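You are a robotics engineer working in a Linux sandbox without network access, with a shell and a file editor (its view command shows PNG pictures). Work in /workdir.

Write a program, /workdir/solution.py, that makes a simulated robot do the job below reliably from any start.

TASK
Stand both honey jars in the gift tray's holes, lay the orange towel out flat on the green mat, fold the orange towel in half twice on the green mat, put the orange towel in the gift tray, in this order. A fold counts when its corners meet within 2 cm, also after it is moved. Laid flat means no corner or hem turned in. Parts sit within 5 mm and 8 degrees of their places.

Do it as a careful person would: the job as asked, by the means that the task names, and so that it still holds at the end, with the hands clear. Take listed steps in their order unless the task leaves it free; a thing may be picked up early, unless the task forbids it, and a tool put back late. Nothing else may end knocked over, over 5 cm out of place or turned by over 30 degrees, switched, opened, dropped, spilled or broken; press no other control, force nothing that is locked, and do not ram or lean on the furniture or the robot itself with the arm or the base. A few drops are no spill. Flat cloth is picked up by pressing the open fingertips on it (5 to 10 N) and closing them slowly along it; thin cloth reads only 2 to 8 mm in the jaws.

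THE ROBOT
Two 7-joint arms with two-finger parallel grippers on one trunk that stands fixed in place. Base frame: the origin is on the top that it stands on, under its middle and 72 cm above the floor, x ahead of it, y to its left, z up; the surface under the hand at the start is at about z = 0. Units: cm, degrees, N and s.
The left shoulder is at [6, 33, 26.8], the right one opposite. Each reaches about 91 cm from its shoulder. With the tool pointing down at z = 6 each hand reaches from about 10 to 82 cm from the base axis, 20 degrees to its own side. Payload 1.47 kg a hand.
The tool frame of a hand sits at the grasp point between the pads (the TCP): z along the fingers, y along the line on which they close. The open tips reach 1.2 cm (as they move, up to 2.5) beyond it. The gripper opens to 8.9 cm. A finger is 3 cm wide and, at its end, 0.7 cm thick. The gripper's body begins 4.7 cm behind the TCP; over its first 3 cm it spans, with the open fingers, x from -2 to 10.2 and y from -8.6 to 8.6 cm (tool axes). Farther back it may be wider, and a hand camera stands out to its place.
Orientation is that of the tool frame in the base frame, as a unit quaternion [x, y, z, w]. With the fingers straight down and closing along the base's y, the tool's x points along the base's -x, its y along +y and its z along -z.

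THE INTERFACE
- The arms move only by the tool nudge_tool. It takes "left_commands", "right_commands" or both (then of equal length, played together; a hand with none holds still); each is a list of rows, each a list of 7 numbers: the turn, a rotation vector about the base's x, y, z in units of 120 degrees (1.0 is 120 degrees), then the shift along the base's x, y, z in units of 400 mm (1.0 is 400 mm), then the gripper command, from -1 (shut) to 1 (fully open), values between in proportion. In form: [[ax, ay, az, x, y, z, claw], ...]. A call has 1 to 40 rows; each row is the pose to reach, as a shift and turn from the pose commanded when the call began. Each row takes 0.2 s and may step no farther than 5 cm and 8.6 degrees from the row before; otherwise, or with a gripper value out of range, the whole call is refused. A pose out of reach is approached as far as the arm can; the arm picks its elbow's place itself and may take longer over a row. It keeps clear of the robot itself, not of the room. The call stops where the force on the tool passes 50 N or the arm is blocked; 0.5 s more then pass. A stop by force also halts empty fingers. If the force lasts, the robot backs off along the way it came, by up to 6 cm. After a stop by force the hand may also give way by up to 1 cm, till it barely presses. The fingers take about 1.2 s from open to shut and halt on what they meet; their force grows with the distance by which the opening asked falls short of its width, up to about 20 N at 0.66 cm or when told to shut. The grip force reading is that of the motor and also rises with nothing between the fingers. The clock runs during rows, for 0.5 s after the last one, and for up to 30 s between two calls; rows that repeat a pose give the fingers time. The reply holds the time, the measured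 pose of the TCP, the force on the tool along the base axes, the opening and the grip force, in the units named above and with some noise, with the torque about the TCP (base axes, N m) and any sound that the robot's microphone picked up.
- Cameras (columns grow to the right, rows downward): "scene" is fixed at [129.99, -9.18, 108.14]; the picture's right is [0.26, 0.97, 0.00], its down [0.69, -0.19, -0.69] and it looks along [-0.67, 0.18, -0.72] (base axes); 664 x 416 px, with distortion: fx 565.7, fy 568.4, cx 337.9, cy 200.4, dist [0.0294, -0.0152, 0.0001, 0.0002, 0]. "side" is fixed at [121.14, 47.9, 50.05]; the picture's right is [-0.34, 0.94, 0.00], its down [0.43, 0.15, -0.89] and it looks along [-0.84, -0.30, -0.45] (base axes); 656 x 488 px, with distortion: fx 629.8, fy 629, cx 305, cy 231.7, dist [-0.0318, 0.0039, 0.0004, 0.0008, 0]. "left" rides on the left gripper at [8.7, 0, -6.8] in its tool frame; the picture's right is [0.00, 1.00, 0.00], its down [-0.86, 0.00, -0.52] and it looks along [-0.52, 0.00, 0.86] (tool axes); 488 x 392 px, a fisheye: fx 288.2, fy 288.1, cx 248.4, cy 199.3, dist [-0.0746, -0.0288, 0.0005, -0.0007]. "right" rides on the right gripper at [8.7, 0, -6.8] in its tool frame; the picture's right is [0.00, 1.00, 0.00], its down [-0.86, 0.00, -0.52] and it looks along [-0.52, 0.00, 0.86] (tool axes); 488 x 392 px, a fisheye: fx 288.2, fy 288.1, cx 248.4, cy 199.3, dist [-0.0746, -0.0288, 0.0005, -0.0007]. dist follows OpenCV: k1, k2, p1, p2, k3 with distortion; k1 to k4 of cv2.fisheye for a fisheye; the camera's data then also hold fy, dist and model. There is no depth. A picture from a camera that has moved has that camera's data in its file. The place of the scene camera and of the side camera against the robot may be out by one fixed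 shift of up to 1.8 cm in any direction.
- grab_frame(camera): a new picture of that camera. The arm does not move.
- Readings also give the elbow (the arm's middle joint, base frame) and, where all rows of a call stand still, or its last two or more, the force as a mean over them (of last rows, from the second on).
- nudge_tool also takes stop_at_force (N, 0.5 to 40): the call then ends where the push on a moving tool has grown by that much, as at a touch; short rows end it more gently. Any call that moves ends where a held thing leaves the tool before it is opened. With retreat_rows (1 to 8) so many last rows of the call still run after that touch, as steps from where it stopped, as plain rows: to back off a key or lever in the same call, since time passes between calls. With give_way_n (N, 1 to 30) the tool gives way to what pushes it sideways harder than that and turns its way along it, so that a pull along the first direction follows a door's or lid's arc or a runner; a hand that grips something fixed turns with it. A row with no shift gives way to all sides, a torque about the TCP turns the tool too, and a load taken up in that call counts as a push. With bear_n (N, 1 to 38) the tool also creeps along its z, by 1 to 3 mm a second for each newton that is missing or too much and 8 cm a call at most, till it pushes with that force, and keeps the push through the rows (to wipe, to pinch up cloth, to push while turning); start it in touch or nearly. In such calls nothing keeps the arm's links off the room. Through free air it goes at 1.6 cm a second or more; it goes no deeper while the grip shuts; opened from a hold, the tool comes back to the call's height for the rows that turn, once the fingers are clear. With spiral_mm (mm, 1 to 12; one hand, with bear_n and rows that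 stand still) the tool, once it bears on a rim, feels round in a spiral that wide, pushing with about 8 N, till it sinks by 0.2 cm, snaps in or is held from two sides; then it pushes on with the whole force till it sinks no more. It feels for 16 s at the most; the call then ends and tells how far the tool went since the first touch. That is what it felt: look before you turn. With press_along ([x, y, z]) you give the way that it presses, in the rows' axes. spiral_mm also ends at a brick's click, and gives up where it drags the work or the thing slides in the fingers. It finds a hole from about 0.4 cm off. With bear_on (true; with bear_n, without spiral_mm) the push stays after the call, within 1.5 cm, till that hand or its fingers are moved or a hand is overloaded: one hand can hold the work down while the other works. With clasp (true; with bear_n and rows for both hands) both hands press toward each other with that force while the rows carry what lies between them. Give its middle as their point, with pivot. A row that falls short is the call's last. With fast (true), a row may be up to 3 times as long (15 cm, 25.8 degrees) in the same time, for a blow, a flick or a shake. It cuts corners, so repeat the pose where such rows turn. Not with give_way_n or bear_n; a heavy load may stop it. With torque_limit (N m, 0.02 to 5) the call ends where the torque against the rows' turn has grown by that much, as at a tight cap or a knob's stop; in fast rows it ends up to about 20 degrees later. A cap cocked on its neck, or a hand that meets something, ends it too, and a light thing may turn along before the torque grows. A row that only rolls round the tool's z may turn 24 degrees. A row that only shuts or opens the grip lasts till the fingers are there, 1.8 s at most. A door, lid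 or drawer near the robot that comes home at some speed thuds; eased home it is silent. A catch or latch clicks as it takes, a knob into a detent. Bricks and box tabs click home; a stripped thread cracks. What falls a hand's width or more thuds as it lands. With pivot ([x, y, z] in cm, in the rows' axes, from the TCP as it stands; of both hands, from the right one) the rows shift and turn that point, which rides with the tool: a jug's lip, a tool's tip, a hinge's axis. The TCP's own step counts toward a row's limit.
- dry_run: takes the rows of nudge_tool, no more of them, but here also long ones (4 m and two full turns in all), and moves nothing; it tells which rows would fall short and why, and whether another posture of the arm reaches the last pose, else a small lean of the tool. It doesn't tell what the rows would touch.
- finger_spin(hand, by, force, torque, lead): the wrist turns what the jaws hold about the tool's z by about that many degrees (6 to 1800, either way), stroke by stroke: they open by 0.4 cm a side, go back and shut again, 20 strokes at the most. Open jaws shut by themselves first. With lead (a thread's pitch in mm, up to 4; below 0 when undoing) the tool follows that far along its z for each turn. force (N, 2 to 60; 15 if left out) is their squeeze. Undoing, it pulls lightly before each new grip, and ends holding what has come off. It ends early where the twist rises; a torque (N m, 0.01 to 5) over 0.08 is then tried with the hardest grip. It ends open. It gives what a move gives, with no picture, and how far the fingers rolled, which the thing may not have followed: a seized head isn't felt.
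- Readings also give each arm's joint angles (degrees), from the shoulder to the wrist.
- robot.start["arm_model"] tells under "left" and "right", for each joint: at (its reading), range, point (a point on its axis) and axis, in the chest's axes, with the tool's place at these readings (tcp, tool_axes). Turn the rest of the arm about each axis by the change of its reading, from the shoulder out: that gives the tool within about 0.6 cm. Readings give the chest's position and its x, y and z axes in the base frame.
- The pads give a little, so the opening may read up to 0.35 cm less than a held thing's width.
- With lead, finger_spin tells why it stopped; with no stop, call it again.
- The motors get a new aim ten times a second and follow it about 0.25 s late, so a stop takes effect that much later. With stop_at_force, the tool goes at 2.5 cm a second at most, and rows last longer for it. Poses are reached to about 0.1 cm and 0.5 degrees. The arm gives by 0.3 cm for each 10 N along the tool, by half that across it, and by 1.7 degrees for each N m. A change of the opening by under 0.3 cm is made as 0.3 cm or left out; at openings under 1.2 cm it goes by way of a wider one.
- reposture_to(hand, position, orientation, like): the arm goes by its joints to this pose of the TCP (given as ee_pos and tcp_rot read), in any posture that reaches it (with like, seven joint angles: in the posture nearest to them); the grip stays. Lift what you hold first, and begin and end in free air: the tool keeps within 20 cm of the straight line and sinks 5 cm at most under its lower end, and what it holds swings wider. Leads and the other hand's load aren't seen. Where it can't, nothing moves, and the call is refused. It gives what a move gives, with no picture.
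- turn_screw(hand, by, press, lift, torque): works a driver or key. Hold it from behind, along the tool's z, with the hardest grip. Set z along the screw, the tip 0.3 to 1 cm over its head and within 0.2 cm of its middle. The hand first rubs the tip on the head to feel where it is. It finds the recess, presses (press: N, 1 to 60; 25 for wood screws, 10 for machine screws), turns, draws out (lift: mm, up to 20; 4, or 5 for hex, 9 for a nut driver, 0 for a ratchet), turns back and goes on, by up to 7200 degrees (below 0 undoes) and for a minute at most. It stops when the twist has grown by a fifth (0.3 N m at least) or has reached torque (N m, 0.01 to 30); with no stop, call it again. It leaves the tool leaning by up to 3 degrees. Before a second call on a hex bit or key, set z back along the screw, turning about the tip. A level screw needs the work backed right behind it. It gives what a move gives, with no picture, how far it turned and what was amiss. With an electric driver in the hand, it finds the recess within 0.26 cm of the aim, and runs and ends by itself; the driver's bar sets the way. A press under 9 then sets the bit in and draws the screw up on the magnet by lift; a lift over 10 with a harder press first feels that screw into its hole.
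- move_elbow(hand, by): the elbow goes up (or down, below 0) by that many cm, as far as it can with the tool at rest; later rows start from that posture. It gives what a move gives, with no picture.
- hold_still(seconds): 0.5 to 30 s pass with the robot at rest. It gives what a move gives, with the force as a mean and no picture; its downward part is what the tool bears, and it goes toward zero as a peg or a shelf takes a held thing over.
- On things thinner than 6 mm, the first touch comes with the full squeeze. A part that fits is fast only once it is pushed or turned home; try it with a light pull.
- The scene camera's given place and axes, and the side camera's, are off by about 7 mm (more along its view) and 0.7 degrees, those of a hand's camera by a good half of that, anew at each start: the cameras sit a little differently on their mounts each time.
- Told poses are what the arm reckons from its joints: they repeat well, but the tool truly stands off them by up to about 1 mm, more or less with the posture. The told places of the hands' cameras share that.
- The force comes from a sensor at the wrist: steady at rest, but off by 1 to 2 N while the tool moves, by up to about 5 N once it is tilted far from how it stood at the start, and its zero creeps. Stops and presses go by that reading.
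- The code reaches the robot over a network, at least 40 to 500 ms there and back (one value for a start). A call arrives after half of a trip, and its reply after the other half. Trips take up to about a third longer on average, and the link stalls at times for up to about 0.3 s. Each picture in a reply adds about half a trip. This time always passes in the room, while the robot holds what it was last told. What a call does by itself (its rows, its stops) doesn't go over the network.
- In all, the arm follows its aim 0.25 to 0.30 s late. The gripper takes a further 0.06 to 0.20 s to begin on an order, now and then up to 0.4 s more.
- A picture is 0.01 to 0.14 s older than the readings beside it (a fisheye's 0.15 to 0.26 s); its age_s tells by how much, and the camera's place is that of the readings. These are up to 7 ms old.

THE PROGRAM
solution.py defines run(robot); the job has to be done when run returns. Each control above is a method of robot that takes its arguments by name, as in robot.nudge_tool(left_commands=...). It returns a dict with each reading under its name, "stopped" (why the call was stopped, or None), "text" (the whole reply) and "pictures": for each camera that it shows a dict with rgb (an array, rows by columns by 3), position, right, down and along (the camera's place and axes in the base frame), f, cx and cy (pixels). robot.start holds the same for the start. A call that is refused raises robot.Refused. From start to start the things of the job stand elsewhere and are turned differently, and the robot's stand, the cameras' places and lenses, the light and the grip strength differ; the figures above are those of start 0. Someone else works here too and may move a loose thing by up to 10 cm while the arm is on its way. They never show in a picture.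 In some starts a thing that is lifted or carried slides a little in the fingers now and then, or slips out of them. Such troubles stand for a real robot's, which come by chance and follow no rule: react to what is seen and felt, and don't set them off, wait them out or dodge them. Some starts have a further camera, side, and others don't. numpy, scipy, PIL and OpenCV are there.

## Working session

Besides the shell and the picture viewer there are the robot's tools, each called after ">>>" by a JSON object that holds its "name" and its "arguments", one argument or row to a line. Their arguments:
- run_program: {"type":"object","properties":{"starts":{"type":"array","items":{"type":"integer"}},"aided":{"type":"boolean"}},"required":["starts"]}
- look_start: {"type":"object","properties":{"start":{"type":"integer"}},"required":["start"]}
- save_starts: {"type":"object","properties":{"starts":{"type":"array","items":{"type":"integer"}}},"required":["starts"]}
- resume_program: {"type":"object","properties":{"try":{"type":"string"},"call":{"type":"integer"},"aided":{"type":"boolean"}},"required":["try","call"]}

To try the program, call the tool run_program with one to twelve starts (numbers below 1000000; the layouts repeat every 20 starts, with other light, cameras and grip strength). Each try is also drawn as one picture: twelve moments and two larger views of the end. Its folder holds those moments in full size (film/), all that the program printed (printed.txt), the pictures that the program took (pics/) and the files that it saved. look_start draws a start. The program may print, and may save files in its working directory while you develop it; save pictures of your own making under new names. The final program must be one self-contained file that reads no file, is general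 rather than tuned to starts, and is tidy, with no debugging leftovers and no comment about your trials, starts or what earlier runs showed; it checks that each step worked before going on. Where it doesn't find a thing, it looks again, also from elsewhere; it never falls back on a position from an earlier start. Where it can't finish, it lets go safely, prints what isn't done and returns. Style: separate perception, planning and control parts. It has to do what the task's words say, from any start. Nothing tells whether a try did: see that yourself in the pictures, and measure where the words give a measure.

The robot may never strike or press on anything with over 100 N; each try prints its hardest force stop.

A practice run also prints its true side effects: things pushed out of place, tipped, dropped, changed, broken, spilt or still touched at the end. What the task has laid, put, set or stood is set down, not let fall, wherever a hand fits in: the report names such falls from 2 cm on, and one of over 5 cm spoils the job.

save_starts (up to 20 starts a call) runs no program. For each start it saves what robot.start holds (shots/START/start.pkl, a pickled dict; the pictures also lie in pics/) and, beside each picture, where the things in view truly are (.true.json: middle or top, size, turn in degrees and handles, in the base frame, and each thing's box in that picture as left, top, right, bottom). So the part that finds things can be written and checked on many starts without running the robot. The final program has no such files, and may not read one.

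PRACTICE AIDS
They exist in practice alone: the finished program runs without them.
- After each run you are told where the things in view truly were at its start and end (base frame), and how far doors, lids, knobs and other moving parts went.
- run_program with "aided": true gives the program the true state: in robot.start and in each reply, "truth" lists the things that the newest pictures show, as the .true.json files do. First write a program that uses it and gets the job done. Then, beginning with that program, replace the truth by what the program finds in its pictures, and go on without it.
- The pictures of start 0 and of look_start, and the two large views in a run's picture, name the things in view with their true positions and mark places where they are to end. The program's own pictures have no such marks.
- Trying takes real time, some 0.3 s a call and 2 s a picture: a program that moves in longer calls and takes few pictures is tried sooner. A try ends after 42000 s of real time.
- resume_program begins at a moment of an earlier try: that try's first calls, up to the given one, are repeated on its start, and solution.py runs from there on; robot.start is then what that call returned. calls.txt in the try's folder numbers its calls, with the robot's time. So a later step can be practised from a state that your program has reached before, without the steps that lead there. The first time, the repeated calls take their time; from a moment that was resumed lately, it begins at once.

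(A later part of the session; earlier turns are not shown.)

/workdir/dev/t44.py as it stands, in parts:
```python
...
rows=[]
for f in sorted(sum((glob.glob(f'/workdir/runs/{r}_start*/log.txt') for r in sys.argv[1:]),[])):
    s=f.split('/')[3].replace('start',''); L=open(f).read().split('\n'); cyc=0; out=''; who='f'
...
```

>>> {"name": "run_program", "arguments": {
  "starts": [241,253,262,267,277,246,280,257,317,296,307,299],
  "aided": true
}}

```text
start 241: the program ran to its end; ended at 349 s after 124 calls; force stops 0; side effects: none; picture: runs/147_start241/film.png
truly, at the start (base frame, cm): little honey jar middle [32.7, 19.0, 3.8], turned 65.0 degrees; little honey jar middle [39.1, 28.3, 3.8], turned 114.0 degrees; orange towel middle [44.5, -22.0, 2.1], its own corners [[33.7, -31.2, 0.6], [35.2, -22.8, 0.1], [56.4, -16.7, 0.7], [40.2, -26.2, 5.6]], 20% lying open; green mat top [35.0, 10.5, 0.0], turned 90.0 degrees; gift tray top [42.5, 48.0, 0.5], turned 90.0 degrees; gift tray middle [39.0, 48.0, 1.8], turned 90.0 degrees
truly, at the end (base frame, cm): little honey jar middle [24.9, 41.0, 4.3], turned 115.0 degrees; little honey jar middle [24.9, 55.0, 4.3], turned 156.0 degrees; orange towel middle [30.2, 2.4, 0.8], its own corners [[33.9, 17.3, 1.1], [28.8, 23.3, 0.2], [28.4, -18.8, 0.1], [34.6, -15.9, 0.1]], 39% lying open; green mat top [35.0, 10.5, 0.0], turned 90.0 degrees; gift tray top [42.5, 48.0, 0.5], turned 90.0 degrees; gift tray middle [39.0, 48.0, 1.8], turned 90.0 degrees
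Starting the towel anew, because dev limit
Not done, because dev limit: lay the towel flat, fold it twice and put it in the tray

start 253: the program ran to its end; ended at 327 s after 133 calls; force stops 0; side effects: none; picture: runs/147_start253/film.png
truly, at the start (base frame, cm): little honey jar middle [33.6, 19.1, 3.8], turned 96.0 degrees; little honey jar middle [36.3, 29.7, 3.8], turned 122.0 degrees; orange towel middle [44.5, -22.0, 2.1], its own corners [[33.7, -31.2, 0.6], [35.2, -22.8, 0.1], [56.4, -16.7, 0.7], [40.2, -26.2, 5.6]], 20% lying open; green mat top [35.0, 10.5, 0.0], turned 90.0 degrees; gift tray top [42.5, 48.0, 0.5], turned 90.0 degrees; gift tray middle [39.0, 48.0, 1.8], turned 90.0 degrees
truly, at the end (base frame, cm): little honey jar middle [24.9, 40.8, 4.3], turned 145.0 degrees; little honey jar middle [24.8, 55.0, 4.3], turned 148.0 degrees; orange towel middle [31.1, 2.8, 1.0], its own corners [[36.3, 22.2, 2.7], [29.5, 22.7, 0.2], [29.8, -18.8, 0.1], [36.2, -17.1, 0.1]], 30% lying open; green mat top [35.0, 10.5, 0.0], turned 90.0 degrees; gift tray top [42.5, 48.0, 0.5], turned 90.0 degrees; gift tray middle [39.0, 48.0, 1.8], turned 90.0 degrees
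Starting the towel anew, because dev limit
Not done, because dev limit: lay the towel flat, fold it twice and put it in the tray

start 262: the program ran to its end; ended at 363 s after 157 calls; force stops 0; side effects: none; picture: runs/147_start262/film.png
truly, at the start (base frame, cm): little honey jar middle [45.1, 14.2, 3.8], turned 58.0 degrees; little honey jar middle [41.0, 26.5, 3.8], turned 93.0 degrees; orange towel middle [49.5, -27.0, 2.1], its own corners [[38.7, -36.2, 0.6], [40.2, -27.8, 0.1], [61.4, -21.7, 0.7], [45.2, -31.2, 5.6]], 20% lying open; green mat top [40.0, 5.5, 0.0], turned 90.0 degrees; gift tray top [47.5, 43.0, 0.5], turned 90.0 degrees; gift tray middle [44.0, 43.0, 1.8], turned 90.0 degrees
truly, at the end (base frame, cm): little honey jar middle [29.9, 36.1, 4.3], turned 91.0 degrees; little honey jar middle [29.8, 50.0, 4.3], turned 154.0 degrees; orange towel middle [30.8, -4.3, 0.8], its own corners [[34.4, 16.5, 1.2], [29.8, 15.4, 0.1], [22.4, -23.2, 0.1], [34.1, -23.1, 0.1]], 29% lying open; green mat top [40.0, 5.5, 0.0], turned 90.0 degrees; gift tray top [47.5, 43.0, 0.5], turned 90.0 degrees; gift tray middle [44.0, 43.0, 1.8], turned 90.0 degrees
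Starting the towel anew, because dev limit
Not done, because dev limit: lay the towel flat, fold it twice and put it in the tray

start 267: the program ran to its end; ended at 410 s after 155 calls; force stops 0; side effects: none; picture: runs/147_start267/film.png
truly, at the start (base frame, cm): little honey jar middle [20.7, 20.6, 3.8], turned 114.0 degrees; little honey jar middle [23.7, 31.7, 3.8], turned 69.0 degrees; orange towel middle [29.5, -17.0, 2.1], its own corners [[18.7, -26.2, 0.6], [20.3, -17.8, 0.1], [41.4, -11.7, 0.7], [25.2, -21.2, 5.6]], 20% lying open; green mat top [20.0, 15.5, 0.0], turned 90.0 degrees; gift tray top [27.5, 53.0, 0.5], turned 90.0 degrees; gift tray middle [24.0, 53.0, 1.8], turned 90.0 degrees
truly, at the end (base frame, cm): little honey jar middle [9.9, 60.0, 4.3], turned -124.0 degrees; little honey jar middle [9.8, 45.9, 4.3], turned 120.0 degrees; orange towel middle [20.6, 7.3, 0.9], its own corners [[25.3, 27.1, 3.5], [20.4, 27.2, 0.1], [19.3, -13.3, 0.1], [24.7, -13.2, 0.1]], 33% lying open; green mat top [20.0, 15.5, 0.0], turned 90.0 degrees; gift tray top [27.5, 53.0, 0.5], turned 90.0 degrees; gift tray middle [24.0, 53.0, 1.8], turned 90.0 degrees
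Starting the towel anew, because dev limit
Not done, because dev limit: lay the towel flat, fold it twice and put it in the tray

start 277: the program ran to its end; ended at 344 s after 123 calls; force stops 0; side effects: none; picture: runs/147_start277/film.png
truly, at the start (base frame, cm): little honey jar middle [18.4, 22.1, 3.8], turned 60.0 degrees; little honey jar middle [24.8, 31.5, 3.8], turned 77.0 degrees; orange towel middle [29.5, -17.0, 2.1], its own corners [[18.7, -26.2, 0.6], [20.3, -17.8, 0.1], [41.4, -11.7, 0.7], [25.2, -21.2, 5.6]], 20% lying open; green mat top [20.0, 15.5, 0.0], turned 90.0 degrees; gift tray top [27.5, 53.0, 0.5], turned 90.0 degrees; gift tray middle [24.0, 53.0, 1.8], turned 90.0 degrees
truly, at the end (base frame, cm): little honey jar middle [10.0, 60.0, 4.3], turned -177.0 degrees; little honey jar middle [9.9, 46.1, 4.3], turned 154.0 degrees; orange towel middle [23.2, 8.2, 0.8], its own corners [[20.9, 30.2, 0.2], [23.5, 27.0, 0.5], [23.6, -12.6, 1.6], [21.1, -12.2, 0.1]], 29% lying open; green mat top [20.0, 15.5, 0.0], turned 90.0 degrees; gift tray top [27.5, 53.0, 0.5], turned 90.0 degrees; gift tray middle [24.0, 53.0, 1.8], turned 90.0 degrees
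Starting the towel anew, because dev limit
Not done, because dev limit: lay the towel flat, fold it twice and put it in the tray

start 246: the program ran to its end; ended at 312 s after 124 calls; force stops 0; side effects: none; picture: runs/147_start246/film.png
truly, at the start (base frame, cm): little honey jar middle [44.8, 14.9, 3.8], turned 98.0 degrees; little honey jar middle [43.4, 23.6, 3.8], turned 61.0 degrees; orange towel middle [49.5, -27.0, 2.1], its own corners [[38.7, -36.2, 0.6], [40.3, -27.8, 0.1], [61.4, -21.7, 0.7], [45.3, -31.1, 5.6]], 20% lying open; green mat top [40.0, 5.5, 0.0], turned 90.0 degrees; gift tray top [47.4, 43.0, 0.5], turned 90.0 degrees; gift tray middle [44.0, 43.0, 1.8], turned 90.0 degrees
truly, at the end (base frame, cm): little honey jar middle [29.9, 50.2, 4.3], turned 173.0 degrees; little honey jar middle [30.0, 36.1, 4.3], turned 83.0 degrees; orange towel middle [30.0, -2.9, 0.7], its own corners [[34.8, 18.1, 0.1], [32.5, 16.7, 0.1], [29.3, -24.4, 0.7], [32.5, -21.1, 0.1]], 37% lying open; green mat top [40.0, 5.5, 0.0], turned 90.0 degrees; gift tray top [47.5, 43.0, 0.5], turned 90.0 degrees; gift tray middle [44.0, 43.0, 1.8], turned 90.0 degrees
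Starting the towel anew, because dev limit
Not done, because dev limit: lay the towel flat, fold it twice and put it in the tray

start 280: the program ran to its end; ended at 303 s after 123 calls; force stops 0; side effects: none; picture: runs/147_start280/film.png
truly, at the start (base frame, cm): little honey jar middle [42.1, 20.3, 3.8], turned 66.0 degrees; little honey jar middle [42.7, 30.6, 3.8], turned 115.0 degrees; orange towel middle [49.5, -22.0, 2.1], its own corners [[38.7, -31.2, 0.6], [40.2, -22.8, 0.1], [61.4, -16.7, 0.7], [45.2, -26.2, 5.6]], 20% lying open; green mat top [40.0, 10.5, 0.0], turned 90.0 degrees; gift tray top [47.5, 48.0, 0.5], turned 90.0 degrees; gift tray middle [44.0, 48.0, 1.8], turned 90.0 degrees
truly, at the end (base frame, cm): little honey jar middle [29.9, 41.0, 4.3], turned 104.0 degrees; little honey jar middle [29.8, 55.0, 4.3], turned -153.0 degrees; orange towel middle [30.8, 3.1, 0.9], its own corners [[37.2, 23.4, 1.2], [24.7, 18.4, 0.1], [30.8, -15.0, 0.1], [35.5, -13.9, 3.0]], 38% lying open; green mat top [40.0, 10.5, 0.0], turned 90.0 degrees; gift tray top [47.5, 48.0, 0.5], turned 90.0 degrees; gift tray middle [44.0, 48.0, 1.8], turned 90.0 degrees
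Starting the towel anew, because dev limit
Not done, because dev limit: lay the towel flat, fold it twice and put it in the tray

start 257: the program ran to its end; ended at 389 s after 133 calls; force stops 0; side effects: none; picture: runs/147_start257/film.png
truly, at the start (base frame, cm): little honey jar middle [18.4, 22.1, 3.8], turned 60.0 degrees; little honey jar middle [24.8, 31.5, 3.8], turned 77.0 degrees; orange towel middle [29.5, -17.0, 2.1], its own corners [[18.7, -26.2, 0.6], [20.3, -17.8, 0.1], [41.4, -11.7, 0.7], [25.3, -21.1, 5.6]], 20% lying open; green mat top [20.0, 15.5, 0.0], turned 90.0 degrees; gift tray top [27.4, 53.0, 0.5], turned 90.0 degrees; gift tray middle [24.0, 53.0, 1.8], turned 90.0 degrees
truly, at the end (base frame, cm): little honey jar middle [9.8, 60.0, 4.3], turned -178.0 degrees; little honey jar middle [9.8, 46.0, 4.3], turned 155.0 degrees; orange towel middle [21.6, 9.1, 0.8], its own corners [[25.8, 22.1, 1.0], [23.8, 30.5, 0.1], [19.7, -11.1, 0.1], [24.6, -12.2, 0.1]], 32% lying open; green mat top [20.0, 15.5, 0.0], turned 90.0 degrees; gift tray top [27.5, 53.0, 0.5], turned 90.0 degrees; gift tray middle [24.0, 53.0, 1.8], turned 90.0 degrees
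Starting the towel anew, because dev limit
Not done, because dev limit: lay the towel flat, fold it twice and put it in the tray

start 317: the program ran to its end; ended at 565 s after 193 calls; force stops 0; side effects: none; picture: runs/147_start317/film.png
truly, at the start (base frame, cm): little honey jar middle [18.4, 22.1, 3.8], turned 60.0 degrees; little honey jar middle [24.8, 31.5, 3.8], turned 77.0 degrees; orange towel middle [29.5, -17.0, 2.1], its own corners [[18.7, -26.2, 0.6], [20.3, -17.8, 0.1], [41.4, -11.7, 0.7], [25.2, -21.2, 5.6]], 20% lying open; green mat top [20.0, 15.5, 0.0], turned 90.0 degrees; gift tray top [27.5, 53.0, 0.5], turned 90.0 degrees; gift tray middle [24.0, 53.0, 1.8], turned 90.0 degrees
truly, at the end (base frame, cm): little honey jar middle [9.9, 60.0, 4.3], turned -177.0 degrees; little honey jar middle [9.7, 45.9, 4.3], turned 155.0 degrees; orange towel middle [20.0, 8.6, 0.8], its own corners [[24.0, 28.7, 0.8], [17.8, 28.1, 0.4], [21.4, -11.7, 0.2], [23.9, -11.6, 0.1]], 36% lying open; green mat top [20.0, 15.5, 0.0], turned 90.0 degrees; gift tray top [27.5, 53.0, 0.5], turned 90.0 degrees; gift tray middle [24.0, 53.0, 1.8], turned 90.0 degrees
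Starting the towel anew, because dev limit
Not done, because dev limit: lay the towel flat, fold it twice and put it in the tray

start 296: the program ran to its end; ended at 361 s after 143 calls; force stops 0; side effects: none; picture: runs/147_start296/film.png
truly, at the start (base frame, cm): little honey jar middle [20.8, 20.2, 3.8], turned 124.0 degrees; little honey jar middle [23.8, 37.1, 3.8], turned 96.0 degrees; orange towel middle [29.5, -17.0, 2.1], its own corners [[18.7, -26.2, 0.6], [20.3, -17.8, 0.1], [41.4, -11.7, 0.7], [25.2, -21.2, 5.6]], 20% lying open; green mat top [20.0, 15.5, 0.0], turned 90.0 degrees; gift tray top [27.5, 53.0, 0.5], turned 90.0 degrees; gift tray middle [24.0, 53.0, 1.8], turned 90.0 degrees
truly, at the end (base frame, cm): little honey jar middle [9.9, 60.0, 4.3], turned -114.0 degrees; little honey jar middle [9.8, 45.9, 4.3], turned 156.0 degrees; orange towel middle [21.7, 3.8, 1.2], its own corners [[23.4, 23.9, 2.3], [25.6, -1.2, 0.1], [13.8, -10.2, 0.3], [24.3, -11.2, 0.1]], 27% lying open; green mat top [20.0, 15.5, 0.0], turned 90.0 degrees; gift tray top [27.5, 53.0, 0.5], turned 90.0 degrees; gift tray middle [24.0, 53.0, 1.8], turned 90.0 degrees
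Starting the towel anew, because dev limit
Not done, because dev limit: lay the towel flat, fold it twice and put it in the tray

start 307: the program ran to its end; ended at 464 s after 153 calls; force stops 0; side effects: none; picture: runs/147_start307/film.png
truly, at the start (base frame, cm): little honey jar middle [20.7, 20.6, 3.8], turned 114.0 degrees; little honey jar middle [23.7, 31.7, 3.8], turned 69.0 degrees; orange towel middle [29.5, -17.0, 2.1], its own corners [[18.7, -26.2, 0.6], [20.3, -17.8, 0.1], [41.4, -11.7, 0.7], [25.2, -21.2, 5.6]], 20% lying open; green mat top [20.0, 15.5, 0.0], turned 90.0 degrees; gift tray top [27.5, 53.0, 0.5], turned 90.0 degrees; gift tray middle [24.0, 53.0, 1.8], turned 90.0 degrees
truly, at the end (base frame, cm): little honey jar middle [9.8, 60.2, 4.3], turned -125.0 degrees; little honey jar middle [9.7, 46.1, 4.3], turned 133.0 degrees; orange towel middle [22.9, 7.4, 0.9], its own corners [[23.9, 25.9, 2.3], [25.4, 28.4, 0.1], [18.7, -13.1, 0.1], [23.4, -13.0, 0.5]], 32% lying open; green mat top [20.0, 15.5, 0.0], turned 90.0 degrees; gift tray top [27.5, 53.0, 0.5], turned 90.0 degrees; gift tray middle [24.0, 53.0, 1.8], turned 90.0 degrees
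Starting the towel anew, because dev limit
Not done, because dev limit: lay the towel flat, fold it twice and put it in the tray

start 299: the program ran to its end; ended at 375 s after 155 calls; force stops 0; side effects: none; picture: runs/147_start299/film.png
truly, at the start (base frame, cm): little honey jar middle [30.2, 20.6, 3.8], turned 126.0 degrees; little honey jar middle [28.6, 34.8, 3.8], turned 96.0 degrees; orange towel middle [39.5, -17.0, 2.1], its own corners [[28.7, -26.2, 0.6], [30.3, -17.8, 0.1], [51.4, -11.7, 0.7], [35.3, -21.1, 5.6]], 20% lying open; green mat top [30.0, 15.5, 0.0], turned 90.0 degrees; gift tray top [37.4, 53.0, 0.5], turned 90.0 degrees; gift tray middle [34.0, 53.0, 1.8], turned 90.0 degrees
truly, at the end (base frame, cm): little honey jar middle [19.9, 60.0, 4.3], turned -144.0 degrees; little honey jar middle [19.9, 45.9, 4.3], turned 130.0 degrees; orange towel middle [31.2, 7.3, 1.3], its own corners [[32.3, 26.5, 1.2], [34.5, 22.3, 0.1], [31.0, -11.0, 0.2], [33.8, -11.2, 0.1]], 32% lying open; green mat top [30.0, 15.5, 0.0], turned 90.0 degrees; gift tray top [37.5, 53.0, 0.5], turned 90.0 degrees; gift tray middle [34.0, 53.0, 1.8], turned 90.0 degrees
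Starting the towel anew, because dev limit
Not done, because dev limit: lay the towel flat, fold it twice and put it in the tray
```

```bash
cd /workdir; grep STATE runs/147_start*/log.txt | sed 's/runs\/147_start//; s/\/log.txt//' ; python3 dev/t44.py 147
```

```text
241: 232.2    STATE D47 (-4,12,-21) (-2,-10,-20) 0.23/0.20
241: 241.5    STATE V (-6,13,-22) (-1,-10,-23) 0.23/0.20
241: 247.8    STATE S (-5,13,-22) (-1,-10,-23) 0.23/0.20
241: 255.1    STATE X (-6,13,-22) (-2,-10,-23) 0.23/0.20
241: 263.0    STATE T (-5,13,-22) (-1,-10,-23) 0.23/0.20
241: 271.5    STATE D47 (-4,12,-21) (-2,-9,-20) 0.23/0.20
246: 205.6    STATE D47 (-3,9,-22) (4,-13,-18) 0.20/0.36
246: 213.6    STATE X (-1,9,-24) (3,-14,-20) 0.20/0.36
246: 220.0    STATE V (-2,9,-24) (5,-14,-20) 0.20/0.36
246: 225.8    STATE S (-2,9,-24) (4,-14,-20) 0.20/0.36
246: 233.2    STATE T (-2,9,-24) (4,-14,-21) 0.20/0.36
246: 241.1    STATE D47 (-2,9,-22) (3,-13,-21) 0.20/0.36
253: 225.1    STATE D45 (-2,11,-23) (3,-13,-15) 0.29/0.16
253: 234.0    STATE V (-5,12,-24) (2,-15,-17) 0.23/0.16
253: 239.7    STATE S (-4,12,-25) (2,-15,-17) 0.23/0.16
253: 246.5    STATE X (-3,12,-24) (2,-15,-17) 0.23/0.16
253: 253.9    STATE T (-4,12,-24) (2,-15,-17) 0.23/0.16
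253: 261.0    STATE D45 (-2,11,-23) (3,-13,-15) 0.31/0.16
257: 286.0    STATE D43 (-0,11,-21) (5,-12,-16) 0.32/0.29
257: 294.0    STATE S (-2,13,-23) (4,-14,-18) 0.29/0.20
257: 301.1    STATE X (-2,13,-23) (6,-14,-17) 0.29/0.20
257: 307.2    STATE V (-2,14,-23) (6,-14,-18) 0.29/0.20
257: 314.9    STATE T (-2,13,-23) (1,-14,-18) 0.29/0.20
257: 321.8    STATE D43 (-0,11,-21) (3,-12,-16) 0.36/0.32
262: 261.3    STATE D47 (-3,9,-23) (4,-12,-19) 0.18/0.37
262: 269.1    STATE V (-5,9,-24) (5,-13,-20) 0.18/0.37
262: 274.8    STATE S (-4,9,-25) (5,-13,-21) 0.18/0.37
262: 282.4    STATE X (-4,9,-25) (6,-13,-20) 0.18/0.37
262: 289.8    STATE T (-2,10,-25) (5,-13,-21) 0.18/0.37
262: 297.7    STATE D47 (-3,9,-23) (4,-12,-19) 0.18/0.41
267: 301.5    STATE D47 (4,-3,-4) (4,-10,-23) 0.89/0.24
267: 310.4    STATE X (3,-3,-8) (3,-11,-24) 0.89/0.24
267: 316.4    STATE V (-5,9,-25) (4,-10,-24) 0.89/0.24
267: 322.6    STATE S (-3,9,-25) (5,-10,-24) 0.89/0.24
267: 330.6    STATE T (-5,9,-25) (4,-10,-24) 0.89/0.24
267: 338.9    STATE D47 (-2,9,-24) (4,-10,-23) 0.89/0.24
277: 237.1    STATE D47 (5,7,-22) (-2,-9,-22) 0.20/0.32
277: 245.0    STATE V (5,7,-24) (-3,-10,-24) 0.20/0.28
277: 251.2    STATE S (5,8,-24) (-3,-9,-24) 0.20/0.28
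277: 257.4    STATE X (5,8,-24) (-3,-10,-24) 0.20/0.28
277: 265.3    STATE T (5,8,-24) (-3,-10,-24) 0.20/0.28
277: 273.6    STATE D47 (5,7,-23) (-3,-9,-23) 0.20/0.32
280: 202.4    STATE D44 (-10,8,-13) (-1,-9,-21) 0.31/0.20
280: 210.7    STATE V (-9,10,-18) (0,-10,-23) 0.31/0.20
280: 216.4    STATE S (-9,10,-18) (0,-10,-23) 0.31/0.20
280: 223.3    STATE X (-9,10,-18) (-0,-10,-23) 0.31/0.20
280: 230.7    STATE T (-8,10,-19) (1,-10,-23) 0.31/0.20
280: 238.1    STATE D45 (-9,8,-13) (-1,-8,-20) 0.31/0.20
296: 261.8    STATE D47 (3,2,-18) (-1,-10,-20) 0.29/1.16
296: 268.8    STATE S (4,3,-20) (-1,-12,-22) 0.23/1.16
296: 274.5    STATE X (4,3,-21) (-1,-12,-22) 0.23/1.16
296: 280.1    STATE V (5,4,-21) (-1,-11,-22) 0.23/1.16
296: 287.4    STATE T (4,4,-22) (-1,-12,-22) 0.23/1.16
296: 295.3    STATE D47 (3,3,-19) (0,-10,-20) 0.29/1.16
299: 271.8    STATE D47 (2,11,-20) (3,-10,-20) 0.24/0.16
299: 279.0    STATE S (-1,12,-23) (1,-11,-22) 0.24/0.16
299: 285.6    STATE X (-2,12,-23) (-1,-11,-21) 0.24/0.20
299: 292.3    STATE V (-2,12,-23) (1,-11,-21) 0.24/0.20
299: 299.6    STATE T (-2,12,-23) (1,-11,-22) 0.24/0.20
299: 307.6    STATE D47 (-1,12,-21) (2,-10,-20) 0.24/0.20
307: 351.2    STATE D47 (-6,8,-20) (-3,-11,-24) 0.15/0.30
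307: 359.3    STATE V (-5,9,-23) (-3,-11,-25) 0.15/0.30
307: 365.6    STATE S (-4,9,-23) (-2,-11,-25) 0.15/0.30
307: 372.4    STATE X (-4,9,-23) (-5,-11,-25) 0.15/0.30
307: 380.3    STATE T (-4,9,-23) (-3,-11,-25) 0.15/0.30
307: 388.8    STATE D47 (-3,8,-21) (-2,-11,-24) 0.15/0.30
317: 460.5    STATE D45 (-4,11,-21) (4,-10,-20) 0.32/0.40
317: 469.0    STATE S (-4,12,-22) (6,-11,-21) 0.29/0.36
317: 475.1    STATE X (-9,10,-21) (5,-11,-21) 0.23/0.36
317: 481.1    STATE V (-6,11,-22) (6,-11,-21) 0.23/0.36
317: 488.7    STATE T (-6,11,-22) (6,-11,-21) 0.23/0.36
317: 496.1    STATE D45 (-5,11,-21) (3,-10,-20) 0.32/0.40
ev limit L H35 .32/.36 tab (  0   0  -0) (  0   1  -0) free ( -7   3 -26) ( -2   2 -28) 277 0
ev limit R H35 .31/.31 tab (  2  -3   1) (  2  -0   2) free ( -9  -5 -19) ( -2   2 -22) 280 0
ev limit R H36 .23/.32 tab (  1  -1  -1) (  1   0  -1) free ( -3   2 -24) ( -2   4 -24) 241 0
ev limit R H36 .24/.24 tab (  0  -0   0) (  0   1  -1) free ( -5  -4 -21) (  0  -1 -26) 299 0
ev limit R H36 .29/.29 tab (  0   0   0) ( -0   1  -1) free ( -6   1 -22) ( -2   1 -26) 317 0
ev limit R H36 .32/.23 tab (  0   0   0) (  0   1  -1) free (  3 -28  -7) ( -8   2 -26) 296 0
ev limit R H37 .31/.23 tab ( -0  -1  -1) (  0   1  -1) free ( -2   2 -27) ( -2   3 -27) 253 0
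ev limit R H37 .32/.24 tab (  3  -1   0) (  0   1  -1) free ( -2   5 -24) ( -3   1 -27) 257 0
ev limit R H38 .18/.30 tab (  0   0   0) (  0   1  -1) free ( -3  -0 -27) (-11   1 -25) 262 0
ev limit R H38 .89/.24 tab (  2  -0   2) ( -0   1  -1) free ( -2   1 -28) ( -3   3 -26) 267 0
ev limit R H40 .15/.30 tab ( -0  -0  -1) (  0   1  -1) free (  2   2 -24) ( -4   1 -27) 307 0
ev limit R H40 .20/.24 tab (  0   0  -0) ( -0   1  -1) free ( -3   1 -27) ( -2   1 -26) 246 0
```

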